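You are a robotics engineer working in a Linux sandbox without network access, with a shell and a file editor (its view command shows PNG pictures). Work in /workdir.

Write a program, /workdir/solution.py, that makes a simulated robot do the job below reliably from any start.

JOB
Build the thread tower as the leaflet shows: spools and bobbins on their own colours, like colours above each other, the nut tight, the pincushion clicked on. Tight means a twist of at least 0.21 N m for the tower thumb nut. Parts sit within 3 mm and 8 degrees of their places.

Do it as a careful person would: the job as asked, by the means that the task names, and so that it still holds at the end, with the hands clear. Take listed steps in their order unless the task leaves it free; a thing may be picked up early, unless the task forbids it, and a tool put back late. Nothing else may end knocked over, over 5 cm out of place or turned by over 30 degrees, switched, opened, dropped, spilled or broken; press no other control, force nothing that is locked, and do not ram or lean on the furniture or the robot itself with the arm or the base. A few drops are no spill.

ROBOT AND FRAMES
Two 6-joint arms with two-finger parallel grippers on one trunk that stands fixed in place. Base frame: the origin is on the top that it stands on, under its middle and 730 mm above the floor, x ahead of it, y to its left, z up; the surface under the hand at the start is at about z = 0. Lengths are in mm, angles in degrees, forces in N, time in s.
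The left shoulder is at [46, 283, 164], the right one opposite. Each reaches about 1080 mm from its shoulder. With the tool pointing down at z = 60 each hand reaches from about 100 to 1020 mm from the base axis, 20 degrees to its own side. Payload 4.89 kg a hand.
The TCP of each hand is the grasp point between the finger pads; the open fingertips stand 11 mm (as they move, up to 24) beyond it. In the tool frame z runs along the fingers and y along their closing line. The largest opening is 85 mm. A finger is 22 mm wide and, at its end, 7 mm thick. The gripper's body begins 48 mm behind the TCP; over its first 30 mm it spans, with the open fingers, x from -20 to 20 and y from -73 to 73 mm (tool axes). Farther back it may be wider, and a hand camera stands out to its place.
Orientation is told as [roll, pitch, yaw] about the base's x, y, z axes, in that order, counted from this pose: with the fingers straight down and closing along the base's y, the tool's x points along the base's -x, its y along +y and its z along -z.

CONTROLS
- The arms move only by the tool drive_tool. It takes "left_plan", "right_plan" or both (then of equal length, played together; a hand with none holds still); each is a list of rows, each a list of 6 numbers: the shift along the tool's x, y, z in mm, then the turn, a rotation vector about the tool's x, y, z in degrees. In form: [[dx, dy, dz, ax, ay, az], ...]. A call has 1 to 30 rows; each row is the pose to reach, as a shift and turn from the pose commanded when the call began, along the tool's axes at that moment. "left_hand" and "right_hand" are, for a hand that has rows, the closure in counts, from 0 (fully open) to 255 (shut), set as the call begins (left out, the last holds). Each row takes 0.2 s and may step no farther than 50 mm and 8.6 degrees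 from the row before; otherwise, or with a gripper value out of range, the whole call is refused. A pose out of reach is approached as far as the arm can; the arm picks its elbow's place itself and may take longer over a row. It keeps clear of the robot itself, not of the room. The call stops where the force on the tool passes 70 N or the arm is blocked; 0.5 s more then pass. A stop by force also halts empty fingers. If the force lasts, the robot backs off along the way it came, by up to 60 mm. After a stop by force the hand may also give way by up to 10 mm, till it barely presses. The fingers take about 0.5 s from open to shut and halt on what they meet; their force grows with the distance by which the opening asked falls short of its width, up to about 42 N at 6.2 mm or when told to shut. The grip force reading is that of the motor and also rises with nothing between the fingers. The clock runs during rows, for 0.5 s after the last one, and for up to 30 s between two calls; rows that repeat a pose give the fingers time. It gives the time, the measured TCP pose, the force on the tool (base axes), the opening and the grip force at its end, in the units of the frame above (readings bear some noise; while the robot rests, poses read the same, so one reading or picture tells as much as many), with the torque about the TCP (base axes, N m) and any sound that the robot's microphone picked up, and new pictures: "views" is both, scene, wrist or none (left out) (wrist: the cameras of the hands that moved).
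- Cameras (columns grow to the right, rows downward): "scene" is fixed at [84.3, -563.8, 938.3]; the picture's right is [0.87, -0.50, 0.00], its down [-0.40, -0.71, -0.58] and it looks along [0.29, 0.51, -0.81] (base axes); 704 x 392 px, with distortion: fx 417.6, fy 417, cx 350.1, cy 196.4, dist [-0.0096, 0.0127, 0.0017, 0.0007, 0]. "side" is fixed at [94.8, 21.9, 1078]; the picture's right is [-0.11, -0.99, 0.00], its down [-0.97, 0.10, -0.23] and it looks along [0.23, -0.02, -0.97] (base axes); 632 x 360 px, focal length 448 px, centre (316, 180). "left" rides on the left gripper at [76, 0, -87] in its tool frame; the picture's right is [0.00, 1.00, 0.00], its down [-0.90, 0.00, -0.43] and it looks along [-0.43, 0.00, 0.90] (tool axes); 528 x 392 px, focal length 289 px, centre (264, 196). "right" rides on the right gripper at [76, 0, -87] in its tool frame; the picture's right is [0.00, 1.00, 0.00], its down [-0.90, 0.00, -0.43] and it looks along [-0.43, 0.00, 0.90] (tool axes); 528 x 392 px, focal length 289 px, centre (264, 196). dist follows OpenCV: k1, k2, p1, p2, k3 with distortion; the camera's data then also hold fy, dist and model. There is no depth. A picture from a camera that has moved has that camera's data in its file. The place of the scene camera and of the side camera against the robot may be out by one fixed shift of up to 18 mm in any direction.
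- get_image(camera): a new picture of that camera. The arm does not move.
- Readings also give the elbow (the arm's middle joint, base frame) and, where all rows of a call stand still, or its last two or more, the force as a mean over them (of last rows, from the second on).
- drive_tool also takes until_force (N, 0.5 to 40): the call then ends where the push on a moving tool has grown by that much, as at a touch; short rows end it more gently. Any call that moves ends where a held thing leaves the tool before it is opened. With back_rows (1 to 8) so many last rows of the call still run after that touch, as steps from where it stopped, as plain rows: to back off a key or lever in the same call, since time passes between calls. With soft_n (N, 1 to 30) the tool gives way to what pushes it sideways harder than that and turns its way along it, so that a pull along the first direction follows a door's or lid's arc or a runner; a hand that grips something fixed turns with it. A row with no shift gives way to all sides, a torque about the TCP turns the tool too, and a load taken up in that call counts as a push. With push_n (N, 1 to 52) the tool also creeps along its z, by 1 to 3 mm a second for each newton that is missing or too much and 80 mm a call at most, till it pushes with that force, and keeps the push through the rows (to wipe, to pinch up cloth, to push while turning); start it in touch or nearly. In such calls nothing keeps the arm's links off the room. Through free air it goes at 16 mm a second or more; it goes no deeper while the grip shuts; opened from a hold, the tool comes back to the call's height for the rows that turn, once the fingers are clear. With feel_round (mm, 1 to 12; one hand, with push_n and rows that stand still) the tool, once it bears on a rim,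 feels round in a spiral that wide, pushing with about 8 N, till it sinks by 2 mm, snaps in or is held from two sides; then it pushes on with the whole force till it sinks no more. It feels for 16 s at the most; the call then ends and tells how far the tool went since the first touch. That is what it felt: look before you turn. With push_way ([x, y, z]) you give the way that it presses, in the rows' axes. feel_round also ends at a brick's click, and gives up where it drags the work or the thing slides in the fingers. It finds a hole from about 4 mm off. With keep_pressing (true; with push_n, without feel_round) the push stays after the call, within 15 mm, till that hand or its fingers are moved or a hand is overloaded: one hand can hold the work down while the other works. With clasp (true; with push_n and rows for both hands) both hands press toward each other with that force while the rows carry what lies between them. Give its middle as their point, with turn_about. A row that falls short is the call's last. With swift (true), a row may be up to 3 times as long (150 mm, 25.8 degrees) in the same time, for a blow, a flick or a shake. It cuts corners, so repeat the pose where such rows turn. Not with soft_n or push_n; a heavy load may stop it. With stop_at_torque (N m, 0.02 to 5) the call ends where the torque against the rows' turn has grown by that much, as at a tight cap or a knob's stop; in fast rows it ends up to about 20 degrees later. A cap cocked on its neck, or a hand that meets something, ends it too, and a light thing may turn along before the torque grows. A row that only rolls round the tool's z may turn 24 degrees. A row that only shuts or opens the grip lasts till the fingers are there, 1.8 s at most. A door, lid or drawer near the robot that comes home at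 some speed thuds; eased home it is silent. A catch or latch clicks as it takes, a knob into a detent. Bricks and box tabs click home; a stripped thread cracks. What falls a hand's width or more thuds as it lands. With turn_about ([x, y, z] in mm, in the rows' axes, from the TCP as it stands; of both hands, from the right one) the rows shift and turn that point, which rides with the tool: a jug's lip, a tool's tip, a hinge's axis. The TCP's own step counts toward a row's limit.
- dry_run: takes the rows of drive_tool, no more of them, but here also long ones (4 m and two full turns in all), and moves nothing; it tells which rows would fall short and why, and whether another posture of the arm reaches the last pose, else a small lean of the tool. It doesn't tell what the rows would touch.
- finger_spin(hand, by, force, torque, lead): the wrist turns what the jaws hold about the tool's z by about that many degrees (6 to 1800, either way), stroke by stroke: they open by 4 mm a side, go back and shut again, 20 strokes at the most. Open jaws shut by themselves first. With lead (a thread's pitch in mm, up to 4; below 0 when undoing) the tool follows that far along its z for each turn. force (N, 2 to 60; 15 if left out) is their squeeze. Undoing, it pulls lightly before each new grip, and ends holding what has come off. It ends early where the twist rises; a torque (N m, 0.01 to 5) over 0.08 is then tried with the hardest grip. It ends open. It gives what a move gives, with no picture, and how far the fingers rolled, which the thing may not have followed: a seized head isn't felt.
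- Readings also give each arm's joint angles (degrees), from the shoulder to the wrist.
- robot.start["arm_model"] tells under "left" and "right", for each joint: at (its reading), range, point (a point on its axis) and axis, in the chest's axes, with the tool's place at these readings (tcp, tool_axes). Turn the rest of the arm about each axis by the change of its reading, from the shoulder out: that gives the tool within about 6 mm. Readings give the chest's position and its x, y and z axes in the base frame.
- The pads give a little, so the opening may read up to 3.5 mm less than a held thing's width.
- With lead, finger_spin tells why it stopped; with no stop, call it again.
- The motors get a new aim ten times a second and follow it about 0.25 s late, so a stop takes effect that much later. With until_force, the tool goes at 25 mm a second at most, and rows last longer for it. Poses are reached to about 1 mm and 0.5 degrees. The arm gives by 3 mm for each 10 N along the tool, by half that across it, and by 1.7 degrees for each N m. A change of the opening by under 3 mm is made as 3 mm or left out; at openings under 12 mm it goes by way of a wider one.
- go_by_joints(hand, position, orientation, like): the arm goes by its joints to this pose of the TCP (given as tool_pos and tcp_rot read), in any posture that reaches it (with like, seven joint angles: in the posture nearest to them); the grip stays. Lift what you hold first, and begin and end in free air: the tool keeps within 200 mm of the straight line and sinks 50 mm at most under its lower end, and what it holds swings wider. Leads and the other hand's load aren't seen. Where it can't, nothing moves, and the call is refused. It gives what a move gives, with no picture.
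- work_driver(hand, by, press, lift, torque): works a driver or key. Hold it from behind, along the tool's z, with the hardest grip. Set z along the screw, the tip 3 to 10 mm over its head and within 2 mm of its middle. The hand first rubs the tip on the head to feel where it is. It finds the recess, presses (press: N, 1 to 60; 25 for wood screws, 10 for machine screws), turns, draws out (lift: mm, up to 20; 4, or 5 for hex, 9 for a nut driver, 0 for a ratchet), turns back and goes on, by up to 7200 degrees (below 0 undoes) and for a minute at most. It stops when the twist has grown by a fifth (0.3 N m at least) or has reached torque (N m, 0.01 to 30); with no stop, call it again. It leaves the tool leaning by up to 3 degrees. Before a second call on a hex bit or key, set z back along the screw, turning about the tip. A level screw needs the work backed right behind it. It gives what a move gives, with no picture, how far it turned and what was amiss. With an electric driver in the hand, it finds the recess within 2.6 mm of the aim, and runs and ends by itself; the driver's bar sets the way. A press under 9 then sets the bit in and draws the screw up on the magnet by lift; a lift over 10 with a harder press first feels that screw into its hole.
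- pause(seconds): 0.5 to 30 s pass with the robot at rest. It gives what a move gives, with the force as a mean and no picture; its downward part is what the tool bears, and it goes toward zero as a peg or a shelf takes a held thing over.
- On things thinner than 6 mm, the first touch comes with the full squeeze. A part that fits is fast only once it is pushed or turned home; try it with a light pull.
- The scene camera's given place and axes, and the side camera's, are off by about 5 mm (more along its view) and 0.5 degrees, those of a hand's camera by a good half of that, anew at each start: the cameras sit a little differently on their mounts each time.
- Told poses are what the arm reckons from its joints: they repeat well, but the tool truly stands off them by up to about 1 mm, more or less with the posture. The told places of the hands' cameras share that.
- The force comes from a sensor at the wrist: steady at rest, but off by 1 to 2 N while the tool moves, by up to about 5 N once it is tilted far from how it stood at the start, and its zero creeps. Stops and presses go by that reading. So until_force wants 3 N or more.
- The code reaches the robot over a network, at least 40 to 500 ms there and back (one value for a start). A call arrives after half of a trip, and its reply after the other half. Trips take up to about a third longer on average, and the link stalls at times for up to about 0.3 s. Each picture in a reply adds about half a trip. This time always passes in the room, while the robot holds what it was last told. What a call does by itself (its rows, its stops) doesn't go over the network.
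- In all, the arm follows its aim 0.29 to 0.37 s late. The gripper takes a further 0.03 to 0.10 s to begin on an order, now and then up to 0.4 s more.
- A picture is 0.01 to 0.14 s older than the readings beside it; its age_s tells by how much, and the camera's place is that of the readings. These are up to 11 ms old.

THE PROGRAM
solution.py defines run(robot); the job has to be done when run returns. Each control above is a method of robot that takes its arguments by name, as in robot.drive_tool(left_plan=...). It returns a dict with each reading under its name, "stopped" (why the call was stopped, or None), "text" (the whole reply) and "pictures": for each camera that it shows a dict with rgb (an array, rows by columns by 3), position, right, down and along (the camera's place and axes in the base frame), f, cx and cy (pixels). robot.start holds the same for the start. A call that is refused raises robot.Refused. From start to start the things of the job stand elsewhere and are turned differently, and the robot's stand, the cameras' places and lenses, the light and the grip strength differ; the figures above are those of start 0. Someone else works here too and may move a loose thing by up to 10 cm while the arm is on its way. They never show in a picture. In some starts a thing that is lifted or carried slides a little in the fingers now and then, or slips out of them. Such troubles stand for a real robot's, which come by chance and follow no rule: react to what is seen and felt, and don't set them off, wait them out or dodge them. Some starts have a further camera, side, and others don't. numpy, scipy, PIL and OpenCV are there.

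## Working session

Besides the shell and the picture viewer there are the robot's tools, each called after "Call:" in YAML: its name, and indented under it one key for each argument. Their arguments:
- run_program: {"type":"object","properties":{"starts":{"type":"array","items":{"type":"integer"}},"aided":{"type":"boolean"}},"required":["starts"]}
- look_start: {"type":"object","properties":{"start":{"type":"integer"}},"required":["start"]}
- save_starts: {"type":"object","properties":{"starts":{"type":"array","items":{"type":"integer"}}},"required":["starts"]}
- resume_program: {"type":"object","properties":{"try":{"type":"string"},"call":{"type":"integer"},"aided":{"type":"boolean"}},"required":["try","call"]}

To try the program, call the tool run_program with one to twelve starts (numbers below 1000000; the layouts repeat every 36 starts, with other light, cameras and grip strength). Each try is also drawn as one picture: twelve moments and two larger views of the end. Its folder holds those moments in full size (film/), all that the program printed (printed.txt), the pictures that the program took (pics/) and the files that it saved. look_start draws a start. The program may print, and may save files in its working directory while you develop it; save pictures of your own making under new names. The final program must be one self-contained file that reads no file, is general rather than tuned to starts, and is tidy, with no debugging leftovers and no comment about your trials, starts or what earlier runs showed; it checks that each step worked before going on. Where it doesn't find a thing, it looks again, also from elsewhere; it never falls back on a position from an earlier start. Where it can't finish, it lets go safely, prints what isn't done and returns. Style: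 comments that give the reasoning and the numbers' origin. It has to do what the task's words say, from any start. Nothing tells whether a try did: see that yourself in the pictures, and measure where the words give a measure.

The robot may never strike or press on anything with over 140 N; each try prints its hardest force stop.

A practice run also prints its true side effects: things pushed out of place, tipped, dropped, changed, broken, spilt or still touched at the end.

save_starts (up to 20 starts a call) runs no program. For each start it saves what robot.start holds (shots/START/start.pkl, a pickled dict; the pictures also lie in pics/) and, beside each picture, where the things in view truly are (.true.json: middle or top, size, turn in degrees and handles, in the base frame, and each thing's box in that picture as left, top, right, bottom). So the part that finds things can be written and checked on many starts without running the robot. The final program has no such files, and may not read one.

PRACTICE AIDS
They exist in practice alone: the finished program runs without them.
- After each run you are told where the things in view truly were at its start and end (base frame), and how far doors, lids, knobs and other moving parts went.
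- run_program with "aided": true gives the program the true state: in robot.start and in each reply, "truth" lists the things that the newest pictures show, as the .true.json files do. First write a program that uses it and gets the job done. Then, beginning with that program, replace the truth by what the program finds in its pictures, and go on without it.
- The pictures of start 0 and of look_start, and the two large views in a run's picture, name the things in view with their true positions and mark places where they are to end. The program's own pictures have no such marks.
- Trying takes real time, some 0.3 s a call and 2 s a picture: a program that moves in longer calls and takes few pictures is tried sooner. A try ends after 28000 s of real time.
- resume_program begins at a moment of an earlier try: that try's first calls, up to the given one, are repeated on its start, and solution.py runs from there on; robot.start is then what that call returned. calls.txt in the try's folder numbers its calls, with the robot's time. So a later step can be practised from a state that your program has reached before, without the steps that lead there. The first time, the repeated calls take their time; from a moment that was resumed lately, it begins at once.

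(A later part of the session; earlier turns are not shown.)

```bash
cd /workdir && cat src/p2.py
```

```text
# ----------------------------------------------------------------- the arms
# The pose of a hand is [x, y, z, yaw, lean] of its grip point.  It leans about the line along
# which the jaws close, so the pads always stand upright; at a positive lean the camera rises.

GRIP_DEPTH = 12.0  # the grip point lies midway between the TCP and the shut fingertips
HAND_TO_TOOL = shifted(GRIP_DEPTH * UP) @ np.diag([-1.0, 1, -1, 1])
HAND_EYE = np.array([-76.0, 0, 87 + GRIP_DEPTH])
# Balls (x, y, z, radius) round the camera, the palm, the gripper's body and the wrist.
HAND_BALLS = np.array([(-80, 0, 109, 32)] + [(0, y, 80, 20) for y in (-44, -22, 0, 22, 44)] + [(26, 0, 103, 27)]
                      + [(0, 0, z, 42) for z in (130, 165, 200)] + [(0, 0, 254, 55)], float)
WALLS = (700, -650)  # x of the wall ahead and y of the one on the right, until the trays tell where the robot stands
SHELF = 725          # z of its underside
LEAFLET_TOP = 275    # z of its upper edge
OPENINGS, COUNTS = (0, 18.5, 31.2, 41.3, 52.3, 68.4, 85.2), (255, 200, 160, 130, 100, 50, 0)


class Trouble(Exception):
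    """A step went wrong in a way that a fresh look and a new try may mend."""


class HeldUp(Trouble):
    """The arm did not get to the end of its route."""


class GiveUp(Exception):
    """The job can't be finished."""


def hand_frame(pose):
    pose = np.asarray(pose, float)
    return frame(pose[..., :3], pose[..., 3], pose[..., 4])


def hand_pose(matrix):
    return np.r_[matrix[:3, 3], azimuth(matrix[:3, 1]) - 90, np.degrees(np.arctan2(-matrix[2, 0], matrix[2, 2]))]


def raised(pose, height):
    return pose + height * np.eye(5)[2]


def along(corners, step, turn=8):
    """Poses along a chain of straight legs, at most step mm and turn degrees apart, without the first."""
    legs = []
    for start, end in zip(corners, corners[1:]):
        count = int(np.ceil(max(norm((end - start)[:3]) / step, norm((end - start)[3:]) / turn)))
        legs.append(np.linspace(start, end, count + 1)[1:])
    return np.vstack(legs) if sum(map(len, legs)) else np.array(corners[-1:])


def placed_balls(poses, balls):
    centres = apply(hand_frame(poses), balls[:, :3])
    return np.dstack([centres, np.broadcast_to(balls[:, 3], centres.shape[:2])])


def gaps(balls, cylinders):
    """For each pose, ball and cylinder near by: the gap sideways, and the gap above the cylinder."""
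    x, y, z, size = np.moveaxis(balls[..., None].astype(np.float32), 2, 0)
    cylinders = np.array(cylinders, np.float32)
    reach = cylinders[:, 2:3] + 100
    near = ((cylinders[:, :2] > [x.min(), y.min()] - reach) & (cylinders[:, :2] < [x.max(), y.max()] + reach)).all(1)
    at_x, at_y, radius, _, top = cylinders[near].T
    return np.hypot(x - at_x, y - at_y) - size - radius, z - size - top


class Arm:
    def __init__(self, robot, side):
        self.robot, self.side = robot, side
        self.sign = 1 if side == "left" else -1
        self.shoulder = np.add(robot.start["arm_model"][side]["point"][0], robot.start["chest position"])
        self.mount = np.eye(4)     # how the camera sits, against how it is told to
        self.offset = np.zeros(3)  # from this arm's own reckoning to the frame shared by both
        self.balance = np.ones(3)  # gains that take the camera's colour cast out
        self.walls = WALLS
        self.held = None           # the part in the jaws, with its pose in the hand's frame
        self.held_width = 0.0      # what they read as they closed on it
        self.heard = ""            # the sounds since this was last cleared
        self.hold_ups = 0          # routes in a row that it could not finish
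        self.read(robot.start)
        self.aim, self.readings = self.told_tool, 1

    def read(self, reply):
        turn = Rotation.from_euler("xyz", reply[self.side + "_tcp_rot"], degrees=True).as_rotvec(degrees=True)
        self.told_tool = shifted(reply[self.side + "_tool_pos"], turn) @ np.diag([-1.0, 1, -1, 1])
        self.opening = reply[self.side + "_gripper_width"]
        self.force = norm(reply[self.side + "_contact_force"])
        self.torque = reply[self.side + "_ft_torque"][2]
        self.heard += str(reply.get("heard", ""))
        return reply

    def hand_of(self, tool):
        return shifted(self.offset) @ tool @ inverse(HAND_TO_TOOL)

    @property
    def hand(self):
        """The frame of the hand as measured."""
        return self.hand_of(self.told_tool)

    @property
    def pose(self):
        """The pose of the hand as commanded."""
        return self.unwound(hand_pose(self.hand_of(self.aim)))

    @property
    def load(self):
        """The held part where it is now."""
        return Part(self.held.kind, self.hand @ self.held.pose, self.held.colour)

    # The lengths below are those of the robot's arm model: upper arm 425, forearm 392, wrist
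    # links 133 and 100, wrist to TCP 242.  The upper arm and the wrist stand out to the inner side.

    def pan(self, poses):
        """The direction of the arm's plane, and the wrist as seen from the shoulder."""
        wrist = apply(hand_frame(poses), (242 + GRIP_DEPTH) * UP) - self.shoulder
        swing = np.degrees(np.arcsin(133.3 / np.maximum(norm(wrist[..., :2], axis=-1), 133.3)))
        return azimuth(wrist) + self.sign * swing, wrist

    def unwound(self, poses):
        """The same poses with the yaw counted within the wrist's range, so that no move crosses its end."""
        poses, pan = np.array(poses, float), self.pan(poses)[0]
        poses[..., 3] = pan + wrapped(poses[..., 3] - pan)
        return poses

    def links(self, poses):
        """From the shoulder: the elbow, the forearm's end, and the arm's inner side."""
        pan, wrist = self.pan(poses)
        inward = heading(pan - 90 * self.sign)
        forward = np.cross(heading(pan + 90), hand_frame(poses)[:, :3, 2])
        end = wrist - 100 * forward / norm(forward, axis=1, keepdims=True) - 133.3 * inward
        span = norm(end, axis=1)
        slope = (np.arctan2(end[:, 2], (end * heading(pan)).sum(1))
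                 + np.arccos(np.clip((425 ** 2 - 392 ** 2 + span ** 2) / (2 * 425 * span), -1, 1)))[:, None]
        return 425 * (np.cos(slope) * heading(pan) + np.sin(slope) * UP), end, inward

    def housings(self, poses):
        """Balls round the first two wrist joints, for each pose."""
        _, end, inward = self.links(poses)
        centres = self.shoulder + np.stack([end, end + 133.3 * inward], 1)
        return np.dstack([centres, np.full(centres.shape[:2], 60)])

    def slack(self, poses):
        """How far (mm or degrees) each pose stays from the arm's limits, the robot's own body and the room."""
        elbow, end, inward = self.links(poses)
        pan, wrist = self.pan(poses)
        span = norm(end, axis=1)
        # Leaning far out of the arm's plane, the hand lines up with the elbow's axis and folds under the forearm.
        sideways = np.degrees(np.arcsin(np.abs((hand_frame(poses)[:, :3, 2] * inward).sum(1))))
        margins = [span - 152, 790 - span, norm(wrist[:, :2], axis=1) - 190,
                   3 * (163 - np.abs(poses[:, 3] - pan)), 3 * (52 - sideways)]
        balls = placed_balls(poses, np.vstack([HAND_BALLS, [(0, y, 25, 15) for y in (-20, 20)]]))
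        x, y, z, size = np.hstack([balls, self.housings(poses)]).T
        margins += [(room - size).min(0) - 25 for room in (self.walls[0] - x, y - self.walls[1], SHELF - z)]
        trunk = -self.shoulder
        for start, way, radius in ((0 * UP, -164 * UP, 72), (0 * UP, 150 * inward, 72),
                                   (138 * inward, elbow, 72), (elbow, end - elbow, 65), (trunk, 1000 * UP, 35)):
            offset, way = balls[..., :3] - self.shoulder - start[..., None, :], way[..., None, :]
            share = np.clip((offset * way).sum(2) / (way * way).sum(-1), 0, 1)
            margins.append((norm(offset - share[..., None] * way, axis=2) - balls[..., 3] - radius).min(1))
        return np.min(margins, 0)

    def balls(self, poses, opening, held=None):
        """Balls that outline the fingers, the hand, the wrist and a held part, for each pose."""
        corners = finger_sections(opening)[:, :-1]
        points = np.concatenate([corners, (corners[:, :, :2] + corners[:, :, 2:]) / 2], 2).reshape(-1, 3)
        points = apply(HAND_TO_TOOL, points)
        if held:
            ring = held.kind.radius * heading(np.arange(0, 360, 20))
            points = np.vstack([points, apply(held.pose, np.vstack([0.4 * ring, ring, ring + held.kind.height * UP]))])
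        balls = placed_balls(poses, np.vstack([np.c_[points, np.zeros(len(points))], HAND_BALLS]))
        return np.hstack([balls, self.housings(poses)])

    def crowding(self, poses, opening, cylinders, held=None):
        """A cost for each pose that grows as the hand nears things or the arm its limits; endless where it can't be."""
        slack = self.slack(poses)
        cost = np.full(len(poses), np.inf)
        if (slack > 0).any():
            gap = np.maximum(*gaps(self.balls(poses[slack > 0], opening, held), cylinders)).min(1)
            squeeze = np.clip(1 - gap / 14, 0, 1) ** 2
            cost[slack > 0] = np.where((gap < 0.5).any(1), np.inf, 10 * np.sqrt((squeeze ** 2).sum(1)) + squeeze.sum(1))
        return cost + np.clip(1 - slack / 25, 0, 1) ** 2

    def rows(self, poses):
        """The poses as rows of drive_tool.  A turn that passes 180 degrees counts on, instead of flipping."""
        tools = inverse(self.aim) @ shifted(-self.offset) @ hand_frame(poses) @ HAND_TO_TOOL
        rows = np.c_[tools[:, :3, 3], Rotation.from_matrix(tools[:, :3, :3]).as_rotvec(degrees=True)]
        for before, turn in zip(rows[:, 3:], rows[1:, 3:]):
            if norm(turn - before) > 180:
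                turn *= 1 - 360 / norm(turn)
        return rows.tolist()

    def objection(self, corners):
        """What the robot's own check has against a chain of poses; empty if nothing."""
        try:
            text = self.robot.dry_run(**{self.side + "_plan": self.rows(along(corners, 400, 40))})["text"]
        except self.robot.Refused as refusal:
            trace("dry refused", refusal)  # dev
            return f"refused: {refusal}"
        if "short" in text: trace("dry", corners[-1], text)  # dev
        return text if "short" in text else ""

    def route(self, way, cylinders, opening):
        """Corners of a clear route to a way's first pose: up, across and down.  None if the arm can't go it all.

        Close to its own base the arm has no room to turn the hand, so it may first have to swing out.
        """
        start, goal = self.pose, way[0]
        for distance, lift in ((0, 0), (290, 0), (340, 0), (0, 90), (340, 90), (400, 90)):
            stops = [start]
            for pose in (start, goal):
                outward = pose[:2] - self.shoulder[:2]
                if norm(outward) < distance:
                    stops.append(self.unwound(np.r_[self.shoulder[:2] + outward * distance / norm(outward), pose[2:]]))
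            corners = [start]
            for first, second in zip(stops, stops[1:] + [goal]):
                poses = along([first, second], 10)
                aside, above = gaps(self.balls(poses, opening, self.held), cylinders)
                level = np.max(np.where(aside < 12, poses[:, 2, None, None] - above, 0), initial=0) + 14 + lift
                corners += [raised(pose, max(0, level - pose[2])) for pose in (corners[-1], second)]
            corners.append(goal)
            if self.slack(along(corners, 20)).min() > min(0, *self.slack(np.array([start, goal]))) - 3:
                objection = self.objection(corners + list(way[1:]))
                if not objection:
                    return corners
                if "no clear posture" in objection:
                    break  # the way's end itself is out of reach
        return None

    def drive(self, poses, opening=None, **options):
        """One call of drive_tool through these poses."""
        if opening is not None:
            options[self.side + "_hand"] = int(np.interp(opening, OPENINGS, COUNTS))
        rows = self.rows(poses)
        while norm(rows[0][3:]) > 8.5:  # a stop may have left the tool askew
            rows.insert(0, [0.7 * value for value in rows[0]])
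        reply = self.read(self.robot.drive_tool(**{self.side + "_plan": rows}, **options))
        self.aim = self.aim @ shifted(rows[-1][:3], rows[-1][3:])
        # Rows count from the commanded pose, which is never told.  The tool lands up to
        # 0.6 mm beside it, so a running mean of the readings knows it better than the last one.
        miss = inverse(self.aim) @ self.told_tool
        self.readings = 1 if reply["stopped"] or "push_n" in options or norm(miss[:3, 3]) > 3 else self.readings + 1
        share = max(0.3, 1 / self.readings)
        turn = Rotation.from_matrix(miss[:3, :3]).as_rotvec(degrees=True)
        self.aim = self.aim @ shifted(share * miss[:3, 3], share * turn)
        trace("   drive", self.side[0], poses[-1], len(rows), "miss", miss[:3, 3], "F", reply[self.side + "_contact_force"], "w", self.opening, {k: v for k, v in options.items() if k != "push_way"}, extras(reply))  # dev
        if self.held and self.opening < 0.6 * self.held_width:  # they have closed on nothing, or on the peg
            lost, self.held = self.held, None
            self.jaws(self.held_width)
            raise Trouble(f"the {lost.name} slipped out of the fingers")
        return reply

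    def move(self, goal, step=30, **options):
        """Go straight to a pose.  Returns why the arm stopped short, if it did."""
        poses = along([self.pose, self.unwound(goal)], step)
        for piece in np.array_split(poses, int(np.ceil(len(poses) / 21))):  # under half a turn a call
            stopped = self.drive(piece, **options)["stopped"]
            if stopped:
                return stopped
        return None

    def follow(self, corners, opening=None):
        """Go along a route, coming to rest at each corner so that the lagging arm doesn't cut it.

        The jaws take the new opening on the way across, when they are clear of everything.
        After a hold-up the arm creeps, and stops at the first touch.
        """
        care = {"step": 5, "until_force": 12} if self.hold_ups else {}
        for index, corner in enumerate(corners):
            change = opening if index == 2 and opening and abs(opening - self.opening) > 1 else None
            if change or np.abs(corner - self.pose).max() > 0.5:
                before = self.pose
                stopped = self.move(corner, opening=change, **care)
                if self.force > 10:  # twice what a tilt can make the sensor read
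                    stopped = "it met something"
                    self.move(before, step=15)
                if not stopped and norm(self.hand[:3, 3] - corner[:3]) > 4:
                    stopped = self.move(corner, **care)
                if stopped or norm(self.hand[:3, 3] - corner[:3]) > 8:
                    self.hold_ups += 1
                    verdict = HeldUp if self.hold_ups < 3 else GiveUp
                    raise verdict(f"the {self.side} arm was held up: {stopped or 'out of reach'}")
        self.hold_ups = 0

    def begin_one(self, ways, cylinders, opening=None):
        """Go to the start of the first way (a chain of poses) that the arm can go.  Returns its index, or None."""
        for index, way in enumerate(ways):
            corners = self.route(self.unwound(way), cylinders, max(self.opening, opening or 0))
            if corners:
                self.follow(corners, opening)
                return index
        return None

    def go(self, goal, cylinders, opening=None):
        if self.begin_one([[goal]], cylinders, opening) is None:
            raise Trouble(f"the {self.side} arm has no clear way")

    def jaws(self, opening):
        self.drive([self.pose], opening)

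    def look(self):
        return View(self.drive([self.pose], views="wrist")["pictures"][self.side], self)

    def press(self, force, **options):
        """Bear straight down with this force."""
        reply = self.drive([self.pose] * 4, push_n=force, push_way=(-self.aim[2, :3]).tolist(), **options)
        if not reply["stopped"]:  # the commanded pose stays deeper than the tool: the arm gives 0.3 mm a newton
            self.aim = shifted(-0.3 * reply[self.side + "_contact_force"][2] * UP) @ self.aim

    def spin(self, **options):
        reply = self.read(self.robot.finger_spin(hand=self.side, **options))
        self.aim, self.readings = self.told_tool, 1
        trace("   spin", self.pose, reply[self.side + "_ft_torque"], extras(reply))  # dev
        return reply
```

```bash
cd /workdir && sed -n 1,440p src/p3.py
```

```text
# ------------------------------------------------------- what stands where

@dataclass(frozen=True)
class Step:
    """One picture of the leaflet: which parts go where."""
    kind: Kind
    host: Kind     # the part that gives the place
    height: float  # of the seat above the host's foot
    entry: float   # of the top of the peg or rod above the seat


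STEPS = (Step(SPOOL, BASE, 22, 33), Step(LONG, BASE, 22, 164), Step(TIER, BASE, 86, 100),
         Step(BOBBIN, TIER, 8, 15), Step(SHORT, BASE, 112, 74), Step(TOP, BASE, 140, 46),
         Step(NUT, BASE, 166, 20), Step(THIMBLE, TOP, 6.5, 12), Step(CUSHION, BASE, 177, 9))


def carry(group, pose):
    """Move some parts together, so that the first one comes to this pose."""
    motion = pose @ inverse(group[0].pose)
    for part in group:
        part.pose = motion @ part.pose


def cheapest(costs, count):
    """The indices of so many of the lowest finite costs."""
    return np.argsort(costs)[:min(count, np.isfinite(costs).sum())]


class Bench:
    """What is known of the things on the table, and the looking that keeps it true."""

    def __init__(self, robot):
        self.arms = [Arm(robot, side) for side in ("left", "right")]
        self.active = None   # the arm that may be near the tower
        self.tower = []      # the base and what is on it
        self.loose = []      # the parts that wait
        self.middle = 0.0    # y of the line between the two trays
        self.trays = {}      # the area of each arm's tray
        self.furniture = []  # cylinders for the trays' rims and what stands beside them
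        self.felt = []       # cylinders where the fingers have met something unseen
        self.searches = 0

    @property
    def base(self):
        return self.tower[0]

    @property
    def parts(self):
        return self.tower + self.loose

    @property
    def hosts(self):
        """The base, and the tiers that are on it."""
        return [part for part in self.tower if part.kind.spots]

    def built(self, kind):
        return [part for part in self.tower if part.kind is kind]

    def lacking(self, kind):
        """How many parts of a kind are not accounted for."""
        return kind.count - sum(part.kind is kind for part in self.parts)

    def obstacles(self, but=None):
        table = [(400, 0, 2000, 0, 0)]
        return table + cylinders_of(self.parts, but) + self.furniture + self.felt

    def ground(self, places):
        """The height of what lies under each place: the table, a tray's floor, the base, a spool or a tier."""
        places, heights = places[..., :2], np.zeros(places.shape[:-1])
        for low, high in self.trays.values():
            heights[((places > low) & (places < high)).all(-1)] = LEVELS[1]
        for part in self.tower:
            if part.kind.spots or part.kind is SPOOL:
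                radius, top = part.kind.body[0]
                heights[norm(places - part.place[:2], axis=-1) < radius] = part.place[2] + top
        return heights

    def open_ground(self, place):
        """Whether a part can be there: on the table, but not in the basket, the leaflet's pictures or the robot."""
        taken = [(*arm.shoulder[:2], 70) for arm in self.arms] + [(0, 0, 50)]
        taken += [(x, y, radius) for x, y, radius, _, top in self.furniture if top > RIM_TOP]
        ahead, right = self.active.walls
        on_table = 0 < place[0] < ahead - 30 and right + 30 < place[1] < 700
        return on_table and all(norm(place[:2] - (x, y)) > radius for x, y, radius in taken)

    def other(self, arm):
        return self.arms[arm is self.arms[0]]

    def park(self, arm):
        """Out to its own side, where the hand is clear of the tower and its camera still sees it."""
        arm.go([400, 400 * arm.sign, 268, -100 * arm.sign, -15], self.obstacles(), OPENINGS[-1])

    def use(self, arm):
        """One arm works at a time, so the two never meet."""
        if self.active is not arm:
            self.park(self.other(arm))
        self.active = arm
        return arm

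    def use_arm_for(self, place):
        return self.use(self.arms[0 if place[1] > self.middle else 1])

    def look_at(self, target, yaw, lean=0, distance=330):
        """A picture of the target from the pose nearest to the wanted one.  The right arm mirrors the yaw."""
        arm, obstacles = self.active, self.obstacles()
        turns, leans = (values.ravel() for values in np.meshgrid(np.arange(-180, 180, 15), np.arange(-20, 31, 10)))
        poses = np.c_[np.zeros((len(turns), 3)), yaw * arm.sign + turns, leans]
        # 20 degrees off the fingers' direction lies the middle of what they leave free.
        poses[:, :3] = target - apply(hand_frame(poses), HAND_EYE - distance * frame(lean=-20)[:3, 2])
        poses, opening = arm.unwound(poses), None if arm.held else OPENINGS[-1]
        costs = arm.crowding(poses, opening or arm.opening, obstacles, arm.held)
        costs += np.hypot(turns, 2 * (leans - lean)) / 30
        try:
            arm.begin_one(poses[cheapest(costs, 20), None], obstacles, opening)
        except HeldUp as trouble:  # a picture from where it stopped may still serve
            print(f"Trouble: {trouble}.")
        return arm.look()

    def look_round(self, target, distance):
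        """Pictures of a target from three sides, and from other ones than the last time."""
        self.searches += 1
        return [self.look_at(target, yaw + 30 * (self.searches % 3), 0, distance) for yaw in (30, -60, -150)]

    # ---- the first look round

    def draw_in(self):
        """A hand may begin close to the wall, or behind the leaflet: lift it over that, and bring it over the trays."""
        for arm in self.arms:
            lifted = raised(arm.pose, max(0, LEAFLET_TOP + 50 - arm.pose[2]))
            arm.follow([lifted, np.r_[min(lifted[0], 450), lifted[1:]]])

    def find_base(self, arm):
        """Find the base, and use its discs as a target to calibrate this arm's camera on."""
        self.use(arm)
        ahead = np.array([(300, 0, 0), (260, 150, 0), (260, -150, 0), (450, 0, 0)])
        for guess in [part.place for part in self.tower] + list(ahead):
            view = self.look_at(guess, -45, 0, 400)
            found = candidates(BASE, [view], square(guess, 180), levels=(0,))
            if not found or found[0].quality < 0.55:
                continue
            views = [view] + [self.look_at(found[0].place + 40 * UP, yaw, lean)
                              for yaw, lean in ((-115, 0), (-35, -20), (45, 20))]
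            base = calibrate(arm, views, found[0])
            trace("base", arm.side, base.place, base.yaw, base.quality, arm.mount[:3, 3])  # dev
            if base.quality > 0.7 and measure(base, views[-1:]).quality > 0.7:
                turn_to_orange(base, views)
                return base
        raise GiveUp("the base is nowhere to be seen")

    def furnish(self, arm, corners, grey):
        """Note a tray, its rim (8 wide), and what stands beside it: the basket, or the leaflet and the walls."""
        low, high = self.trays[arm] = corners.min(0), corners.max(0)
        arm.balance = grey.mean() / grey
        outer = corners + 4 * np.sign(corners - corners.mean(0))
        self.furniture += [(x, y, 4, 0, RIM_TOP) for start, end in zip(outer, np.roll(outer, 1, 0))
                           for x, y in np.linspace(start, end, 44, endpoint=False)]
        if arm.sign > 0:  # the basket, 220 by 200 and with its cloth 80 high, begins 58 beside the left tray
            self.furniture += [(low[0] + x, high[1] + y, 30, 0, 80)
                               for x in range(18, 190, 28) for y in range(85, 240, 30)]
        else:             # the leaflet leans back from the right tray's far rim by 0.57 of its height
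            self.furniture += [(high[0] + 48 + 0.57 * z, y, 25, 0, z + 15)
                               for z in range(0, LEAFLET_TOP, 30) for y in np.arange(low[1] - 40, high[1] + 50, 30)]
            arm.walls = self.other(arm).walls = high[0] + 262, low[1] - 288

    def admit(self, part, views):
        """Count a measured part among the loose ones, if it is really there and one like it is lacking."""
        kind = part.kind
        if (not self.lacking(kind) or not self.open_ground(part.middle) or conviction(part, views, self.parts) < 0
                or crowds(kind, part.tilt, part.middle, self.parts)):
            return False
        if kind.count == len(COLOURS):
            misfits = np.abs(wrapped(tint(part, views, self.parts)[0] - HUES))
            misfits[[other.colour for other in self.parts if other.kind is kind]] = np.inf
            part.colour = misfits.argmin()
            if misfits.min() > 18:  # glare and shade shift hues by up to 10; red and orange lie 20 apart
                trace("bad colour", part.kind.name, part.place, tint(part, views, self.parts))  # dev
                return False
        if kind is TIER:
            turn_to_orange(part, views)
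        self.loose.append(part)
        trace("admit", part.name, part.middle, "q %.2f shown %.2f tilt %.0f" % (part.quality, part.shown, part.tilt))  # dev
        return True

    def survey(self, arm, twist=0):
        """Look over an arm's tray and the table round it from four sides.  Big parts claim their places first."""
        self.use(arm)
        y = self.middle + 275 * arm.sign
        area = square(np.array([350, y]), np.array([250, 220]))
        views = [self.look_at((x, y, 0), yaw + twist, 0, distance)
                 for x, yaw, distance in ((350, 60, 360), (280, 0, 330), (440, 0, 330), (350, -70, 360))]
        tray = arm not in self.trays and find_tray(views, area)
        if tray:
            self.furnish(arm, *tray)
        for kind in filter(self.lacking, LOOSE_KINDS):
            for part in candidates(kind, views, area, self.parts, [self.ground] if arm in self.trays else LEVELS):
                self.admit(part, views)

    def get_bearings(self):
        left, right = self.arms
        self.tower = [self.find_base(right)]
        self.middle = self.base.place[1]
        self.survey(right)
        base = self.find_base(left)
        # The arms' reckonings differ by a mm or two; more than that means that the base was moved.
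        if norm(base.place - self.base.place) < 5:
            left.offset = self.base.place - base.place
        else:
            self.tower = [base]
        self.survey(left)
        for arm in self.arms:  # what isn't known can't be kept clear of
            if arm not in self.trays or any(map(self.lacking, LOOSE_KINDS)):
                self.survey(arm, 35)
            if arm in self.trays and any(map(self.lacking, LOOSE_KINDS)):
                self.search_round(np.mean(self.trays[arm], 0))

    # ---- parts that have fallen or been moved

    def inspect(self, guess):
        """Look at a likely part from close by.  Admit it, as it stands, lies or leans, if it is really there."""
        kind, views = guess.kind, self.look_round(guess.middle, 230)
        area, others = square(guess.middle, 15), self.parts
        resting, leaning = (candidates(kind, views, area, others, [self.ground], tilts, 2)[:3]
                            for tilts in ((0, *kind.falls), (25, 50, 70, 110, 150)))
        free = [measure(part, views, others, spread=(3, 3, 3, 10, 10, 10)) for part in resting + leaning]
        free = [part for part in free if part.bottom > self.ground(part.middle) - 1.5]
        # A free fit always matches a little better, so a part at rest on the flat gets a head start.
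        part = max(resting + free, key=lambda part: part.quality + 0.12 * (part in resting), default=guess)
        trace("inspect", kind.name, guess.middle, "guess %.2f/%.0f" % (guess.quality, guess.tilt), ["%.2f/%.0f" % (p.quality, p.tilt) for p in resting[:3]], ["%.2f/%.0f" % (p.quality, p.tilt) for p in free], part.middle - guess.middle, "conv %.2f" % conviction(part, views, others), truth(part))  # dev
        if part.upright:
            part.pose = frame(part.place, part.yaw)
        return part is not guess and self.admit(part, views)

    def search_round(self, place):
        """Look at the ground round a place: forget the parts that have left, and find those that are lacking."""
        self.use_arm_for(place)
        views = self.look_round(np.r_[place[:2], 0], 340)
        for part in list(self.loose):
            seen = measure(part, views, self.parts)
            if seen.shown > 1.2 and (seen.quality < 0.5 * part.quality or norm(seen.middle - part.middle) > 3):
                trace("gone", part.name, seen.place - part.place, "q %.2f shown %.2f" % (seen.quality, seen.shown))  # dev
                self.loose.remove(part)
        for kind in filter(self.lacking, LOOSE_KINDS):
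            guesses = candidates(kind, views, square(place, 200), self.parts, [self.ground], (0, *kind.falls), 25)
            guesses = [guess for guess in guesses if self.open_ground(guess.middle)]
            doubts, tried = [-conviction(guess, views, self.parts) for guess in guesses], []
            for doubt, guess in sorted(zip(doubts, guesses), key=lambda pair: pair[0]):
                fresh = all(norm(guess.middle - other.middle) > 15 for other in tried + self.parts)
                if self.lacking(kind) and len(tried) < 3 and doubt < 0.2 and fresh and not self.inspect(guess):
                    tried.append(guess)

    def waiting(self, kind):
        """The loose parts of a kind.  If none is known, go over both trays again, and then over the whole table."""
        arms = self.arms if kind in (SPOOL, BOBBIN, LONG, SHORT) else self.arms[::-1]
        searches = [(self.survey, arm) for arm in arms]
        searches += [(self.search_round, np.array([x, self.middle + arm.sign * y])) for arm in arms
                     for x, y in ((330, 270), (170, 130), (480, 100), (540, 340), (300, 480))]
        while not any(part.kind is kind for part in self.loose):
            if not searches:
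                raise GiveUp(f"a {kind.name} is nowhere to be found")
            search, where = searches.pop(0)
            search(where)
        return [part for part in self.loose if part.kind is kind]

    def check_loose(self, view, target):
        """Measure the target afresh, and make sure that it and its neighbours are still in their places."""
        for part in sorted(self.loose, key=lambda part: part is not target):
            summit = np.r_[part.middle[:2], part.top]
            if norm((part.place - target.place)[:2]) > 130 or hidden(summit[None], view.eye, self.furniture).any():
                continue
            seen = measure(part, [view], self.parts, reach=5.0)
            if part is target or seen.shown > 0.8 and seen.quality < 0.5: trace("hover", part.name, part is target, seen.place - part.place, round(wrapped(seen.yaw - part.yaw), 1), "q %.2f shown %.2f" % (seen.quality, seen.shown))  # dev
            if part is target and seen.quality > 0.5 * part.quality:
                part.pose = seen.pose
            elif part is target and seen.shown > 0.3 or seen.shown > 0.9 and seen.quality < 0.3 * part.quality:
                self.loose.remove(part)
                raise Trouble(f"the {part.name} has been moved")

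    # ---- the tower

    def storey(self, host):
        """The base or a tier, and the parts on its pegs."""
        kinds = [step.kind for step in STEPS if step.host is host.kind and step.kind.count > 1]
        return [host] + [part for part in self.tower if part.kind in kinds]

    def hiding(self):
        return self.tower + ([self.active.load] if self.active.held else [])

    def adjust(self, group, views, spread=(3, 3, 0.3, 0, 0, 2)):
        """Move a group of the tower's parts to where the views show them.  Returns whether they do."""
        seen = measure(group[0], views, self.hiding(), group[1:], spread=spread)
        trace("tower" if group is self.tower else "  storey " + seen.name, seen.place - group[0].place, round(wrapped(seen.yaw - group[0].yaw), 2), "q %.2f shown %.2f" % (seen.quality, seen.shown), truth(seen))  # dev
        if seen.quality < 0.5 or seen.shown < 0.05:
            return False
        seen.pose[2, 3] = group[0].place[2]
        carry(group, seen.pose)
        return True

    def sight_tower(self, views):
        """Bring the whole tower, and then each storey within its play on the rod, to where the views show it."""
        if not self.adjust(self.tower, views):  # a fit draws it in from 3 mm off; a nudge may have taken it farther
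            believed, (x, y, turn) = self.base.pose, np.mgrid[-18:19:1.5, -18:19:1.5, -8:9:2].reshape(3, -1)
            poses = believed @ frame(np.c_[x, y, 0 * x], turn)
            matches = [view.agreement(poses, visible_outline(self.tower, view, self.hiding())[0]) for view in views]
            carry(self.tower, poses[score(matches).argmax()])
            if not self.adjust(self.tower, views):
                carry(self.tower, believed)
                return False
        for host in self.hosts:
            self.adjust(self.storey(host), views, (0, 0, 0, 0, 0, 2))
        return True

    def sight_on_peg(self, part, entry):
        """A part of the tower as it is seen, at whatever height on its peg."""
        others, spread = [other for other in self.tower if other is not part], (1, 1, 0, 0, 0, 2)
        fit = measure_turn if part.kind.spots else measure
        seen = fit(part, [self.active.look()], others, spread=spread)
        # To the slanting camera, a part that sits 3 mm too high seems to stand 1.6 mm farther off.
        if seen.quality > 0.5 and norm(seen.place - part.place) < 1.5:
            return seen
        trace("doubt", part.name, seen.place - part.place, "q %.2f shown %.2f" % (seen.quality, seen.shown))  # dev
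        views = self.look_round(part.middle, 250)
        self.sight_tower(views)
        tries = [fit(Part(part.kind, shifted(rise * UP) @ part.pose, part.colour), views, others, spread=spread)
                 for rise in np.arange(0, entry + 4, 4)]
        trace("rises", ["%.2f" % p.quality for p in tries[:5]])  # dev
        return max(tries, key=lambda seen: seen.quality * (seen.shown > 0.4) + 0.05 * (seen is tries[0]))

    def is_missing(self, part, views):
        """Whether the views show a part's peg bare.  Seated, it matches by over 0.5; its disc alone by about 0.2."""
        seen = measure(part, views, self.tower, spread=(0.3, 0.3, 0, 0, 0, 0), reach=2.0)
        trace("review", part.name, seen.place - part.place, "q %.2f shown %.2f" % (seen.quality, seen.shown))  # dev
        return seen.shown > 0.6 and seen.quality < 0.42

    def review(self):
        """Look at the tower from all round.  A part that seems to be off its peg gets a closer look."""
        views = [self.look_at(self.base.place + 90 * UP, yaw, -10, 300) for yaw in (90, 0, -90, -180)]
        if not self.sight_tower(views):
            self.refind_tower()
        for part in self.tower:
            if part.kind.count > 1 and self.is_missing(part, views):
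                inward = azimuth(self.base.place - part.place) * self.active.sign
                if self.is_missing(part, [self.look_at(part.middle, inward + turn, -10, 230) for turn in (-45, 0, 45)]):
                    self.tower.remove(part)
                    raise Trouble(f"the {part.name} has left its peg")

    def refind_tower(self):
        """Look at the tower from three sides.  If it has left its place, find its uppermost ring of discs again."""
        mark = (self.built(TIER) or self.tower)[0]
        views = self.look_round(self.base.place + 70 * UP, 340)
        if self.sight_tower(views):
            return
        found = candidates(mark.kind, views, square(mark.place, 150), levels=mark.place[2:])
        if not found or found[0].quality < 0.5:
            raise Trouble("the tower can't be made out")
        turn_to_orange(found[0], views)
        carry(self.tower, found[0].pose @ inverse(mark.pose) @ self.base.pose)
        self.sight_tower(views)


# ------------------------------------------------------------------ the job

NUT_SEAT = 159     # the nut slides to 166, where its thread takes; the rest is screwed
NUT_PITCH = 1.25   # M8
NUT_RUN = 1980     # it turns freely for just under six turns; this is five and a half
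NUT_TIGHT = 0.27   # N m: the 0.21 asked for, and the 0.06 by which the reading wavers
NUT_TWIST = 0.3    # N m at which a stroke stops
NUT_STROKE = np.array([0, 0, -NUT_PITCH / 6, -60, 0])  # a sixth of a turn
JAW_ROOM = 13      # how much wider than a part the jaws open
TIGHT_ROOM = 7     # the same in a cramped place: a close look is good to 1.5 mm, and so is the arm
FLOOR_GAP = 1.5    # what the fingertips keep off the ground; poses are good to 1 mm
LEANS = (0, 10, -10, 20, -20, 30, -30, 35, -35, 40, 45, 50)
LOW_LEANS = np.arange(-45.0, 71, 5)  # near the ground: from where the camera would touch it to where the hand would
SYMMETRY = {TIER: 360, TOP: 180}     # the tiers have to be turned like the base; all else is round
REVIEW_AFTER = (BOBBIN, TOP, NUT, THIMBLE, CUSHION)  # what follows each makes the pegs below harder to get at
PATIENCE = 24      # moves in a row that add nothing: enough to take ten parts off and put them back


@dataclass
class Grasp:
    cost: float
    take: np.ndarray  # the hand's pose as the jaws close
    width: float      # what they should then read
    yaw: float        # how the hand is to stand when it sets the part
    lean: float
    room: float = JAW_ROOM


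def corner_depth(lean):
    """How far the lowest corner of the 22 mm wide fingertips lies under the grip point."""
    return GRIP_DEPTH * np.cos(np.radians(lean)) + 11 * np.abs(np.sin(np.radians(lean)))


def grips(part, yaws, leans):
    """Hand poses that hold a part: a standing one at its grip height, a fallen one about its middle."""
    kind, (yaws, leans) = part.kind, np.broadcast_arrays(yaws, leans)
    if part.upright:
        heights = part.bottom + kind.tip + corner_depth(leans)
    else:
        heights = np.maximum(part.middle[2], part.bottom + FLOOR_GAP + corner_depth(leans))
    return np.c_[np.tile(part.middle[:2], (len(yaws), 1)), heights, yaws, leans]


def above(pose, part):
    """The pose raised so that the fingertips clear the part by 30 mm and the camera sees all of it."""
    return np.r_[pose[:2], part.top + 32 + corner_depth(pose[4]), pose[3:]]


class Job(Bench):
    """The handling of the parts, in the leaflet's order."""

    def __init__(self, robot):
        super().__init__(robot)
        self.nut_run = NUT_RUN  # what is left of it
        self.tight = False
        self.tried = []         # the grips since the tower last grew
        self.reviewed = None    # the uppermost part when the tower was last found whole

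    # ---- taking

    def approach(self, part, grasps):
        """Bring the open jaws over a part for the best grasp that the arm can reach.  Returns that grasp, or None."""
        for grasp in grasps:  # what has just failed is better tried from another side
            grasp.cost += 8 * sum(norm((grasp.take - take) / [5, 5, 20, 40, 40]) < 1 for take in self.tried)
        for grasp in sorted(grasps, key=lambda grasp: grasp.cost)[:100]:
            way = [above(grasp.take, part), grasp.take]
            if self.active.begin_one([way], self.obstacles(), grasp.width + grasp.room) is not None:
                trace("grasp", part.name, round(grasp.cost, 2), grasp.take, grasp.width, grasp.yaw, grasp.lean, "tilt %.0f" % part.tilt)  # dev
                return grasp
        return None

    def take(self, part, grasp):
        """From above a part: look at it once more, go down, and close the jaws on it."""
        arm, planned_at = self.active, part.middle
        self.tried.append(grasp.take)
        self.check_loose(arm.look(), part)
        take = grasp.take + np.r_[part.middle - planned_at, 0, 0]
        if norm(part.middle - planned_at) > 1.5:
            arm.move(above(take, part))
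```

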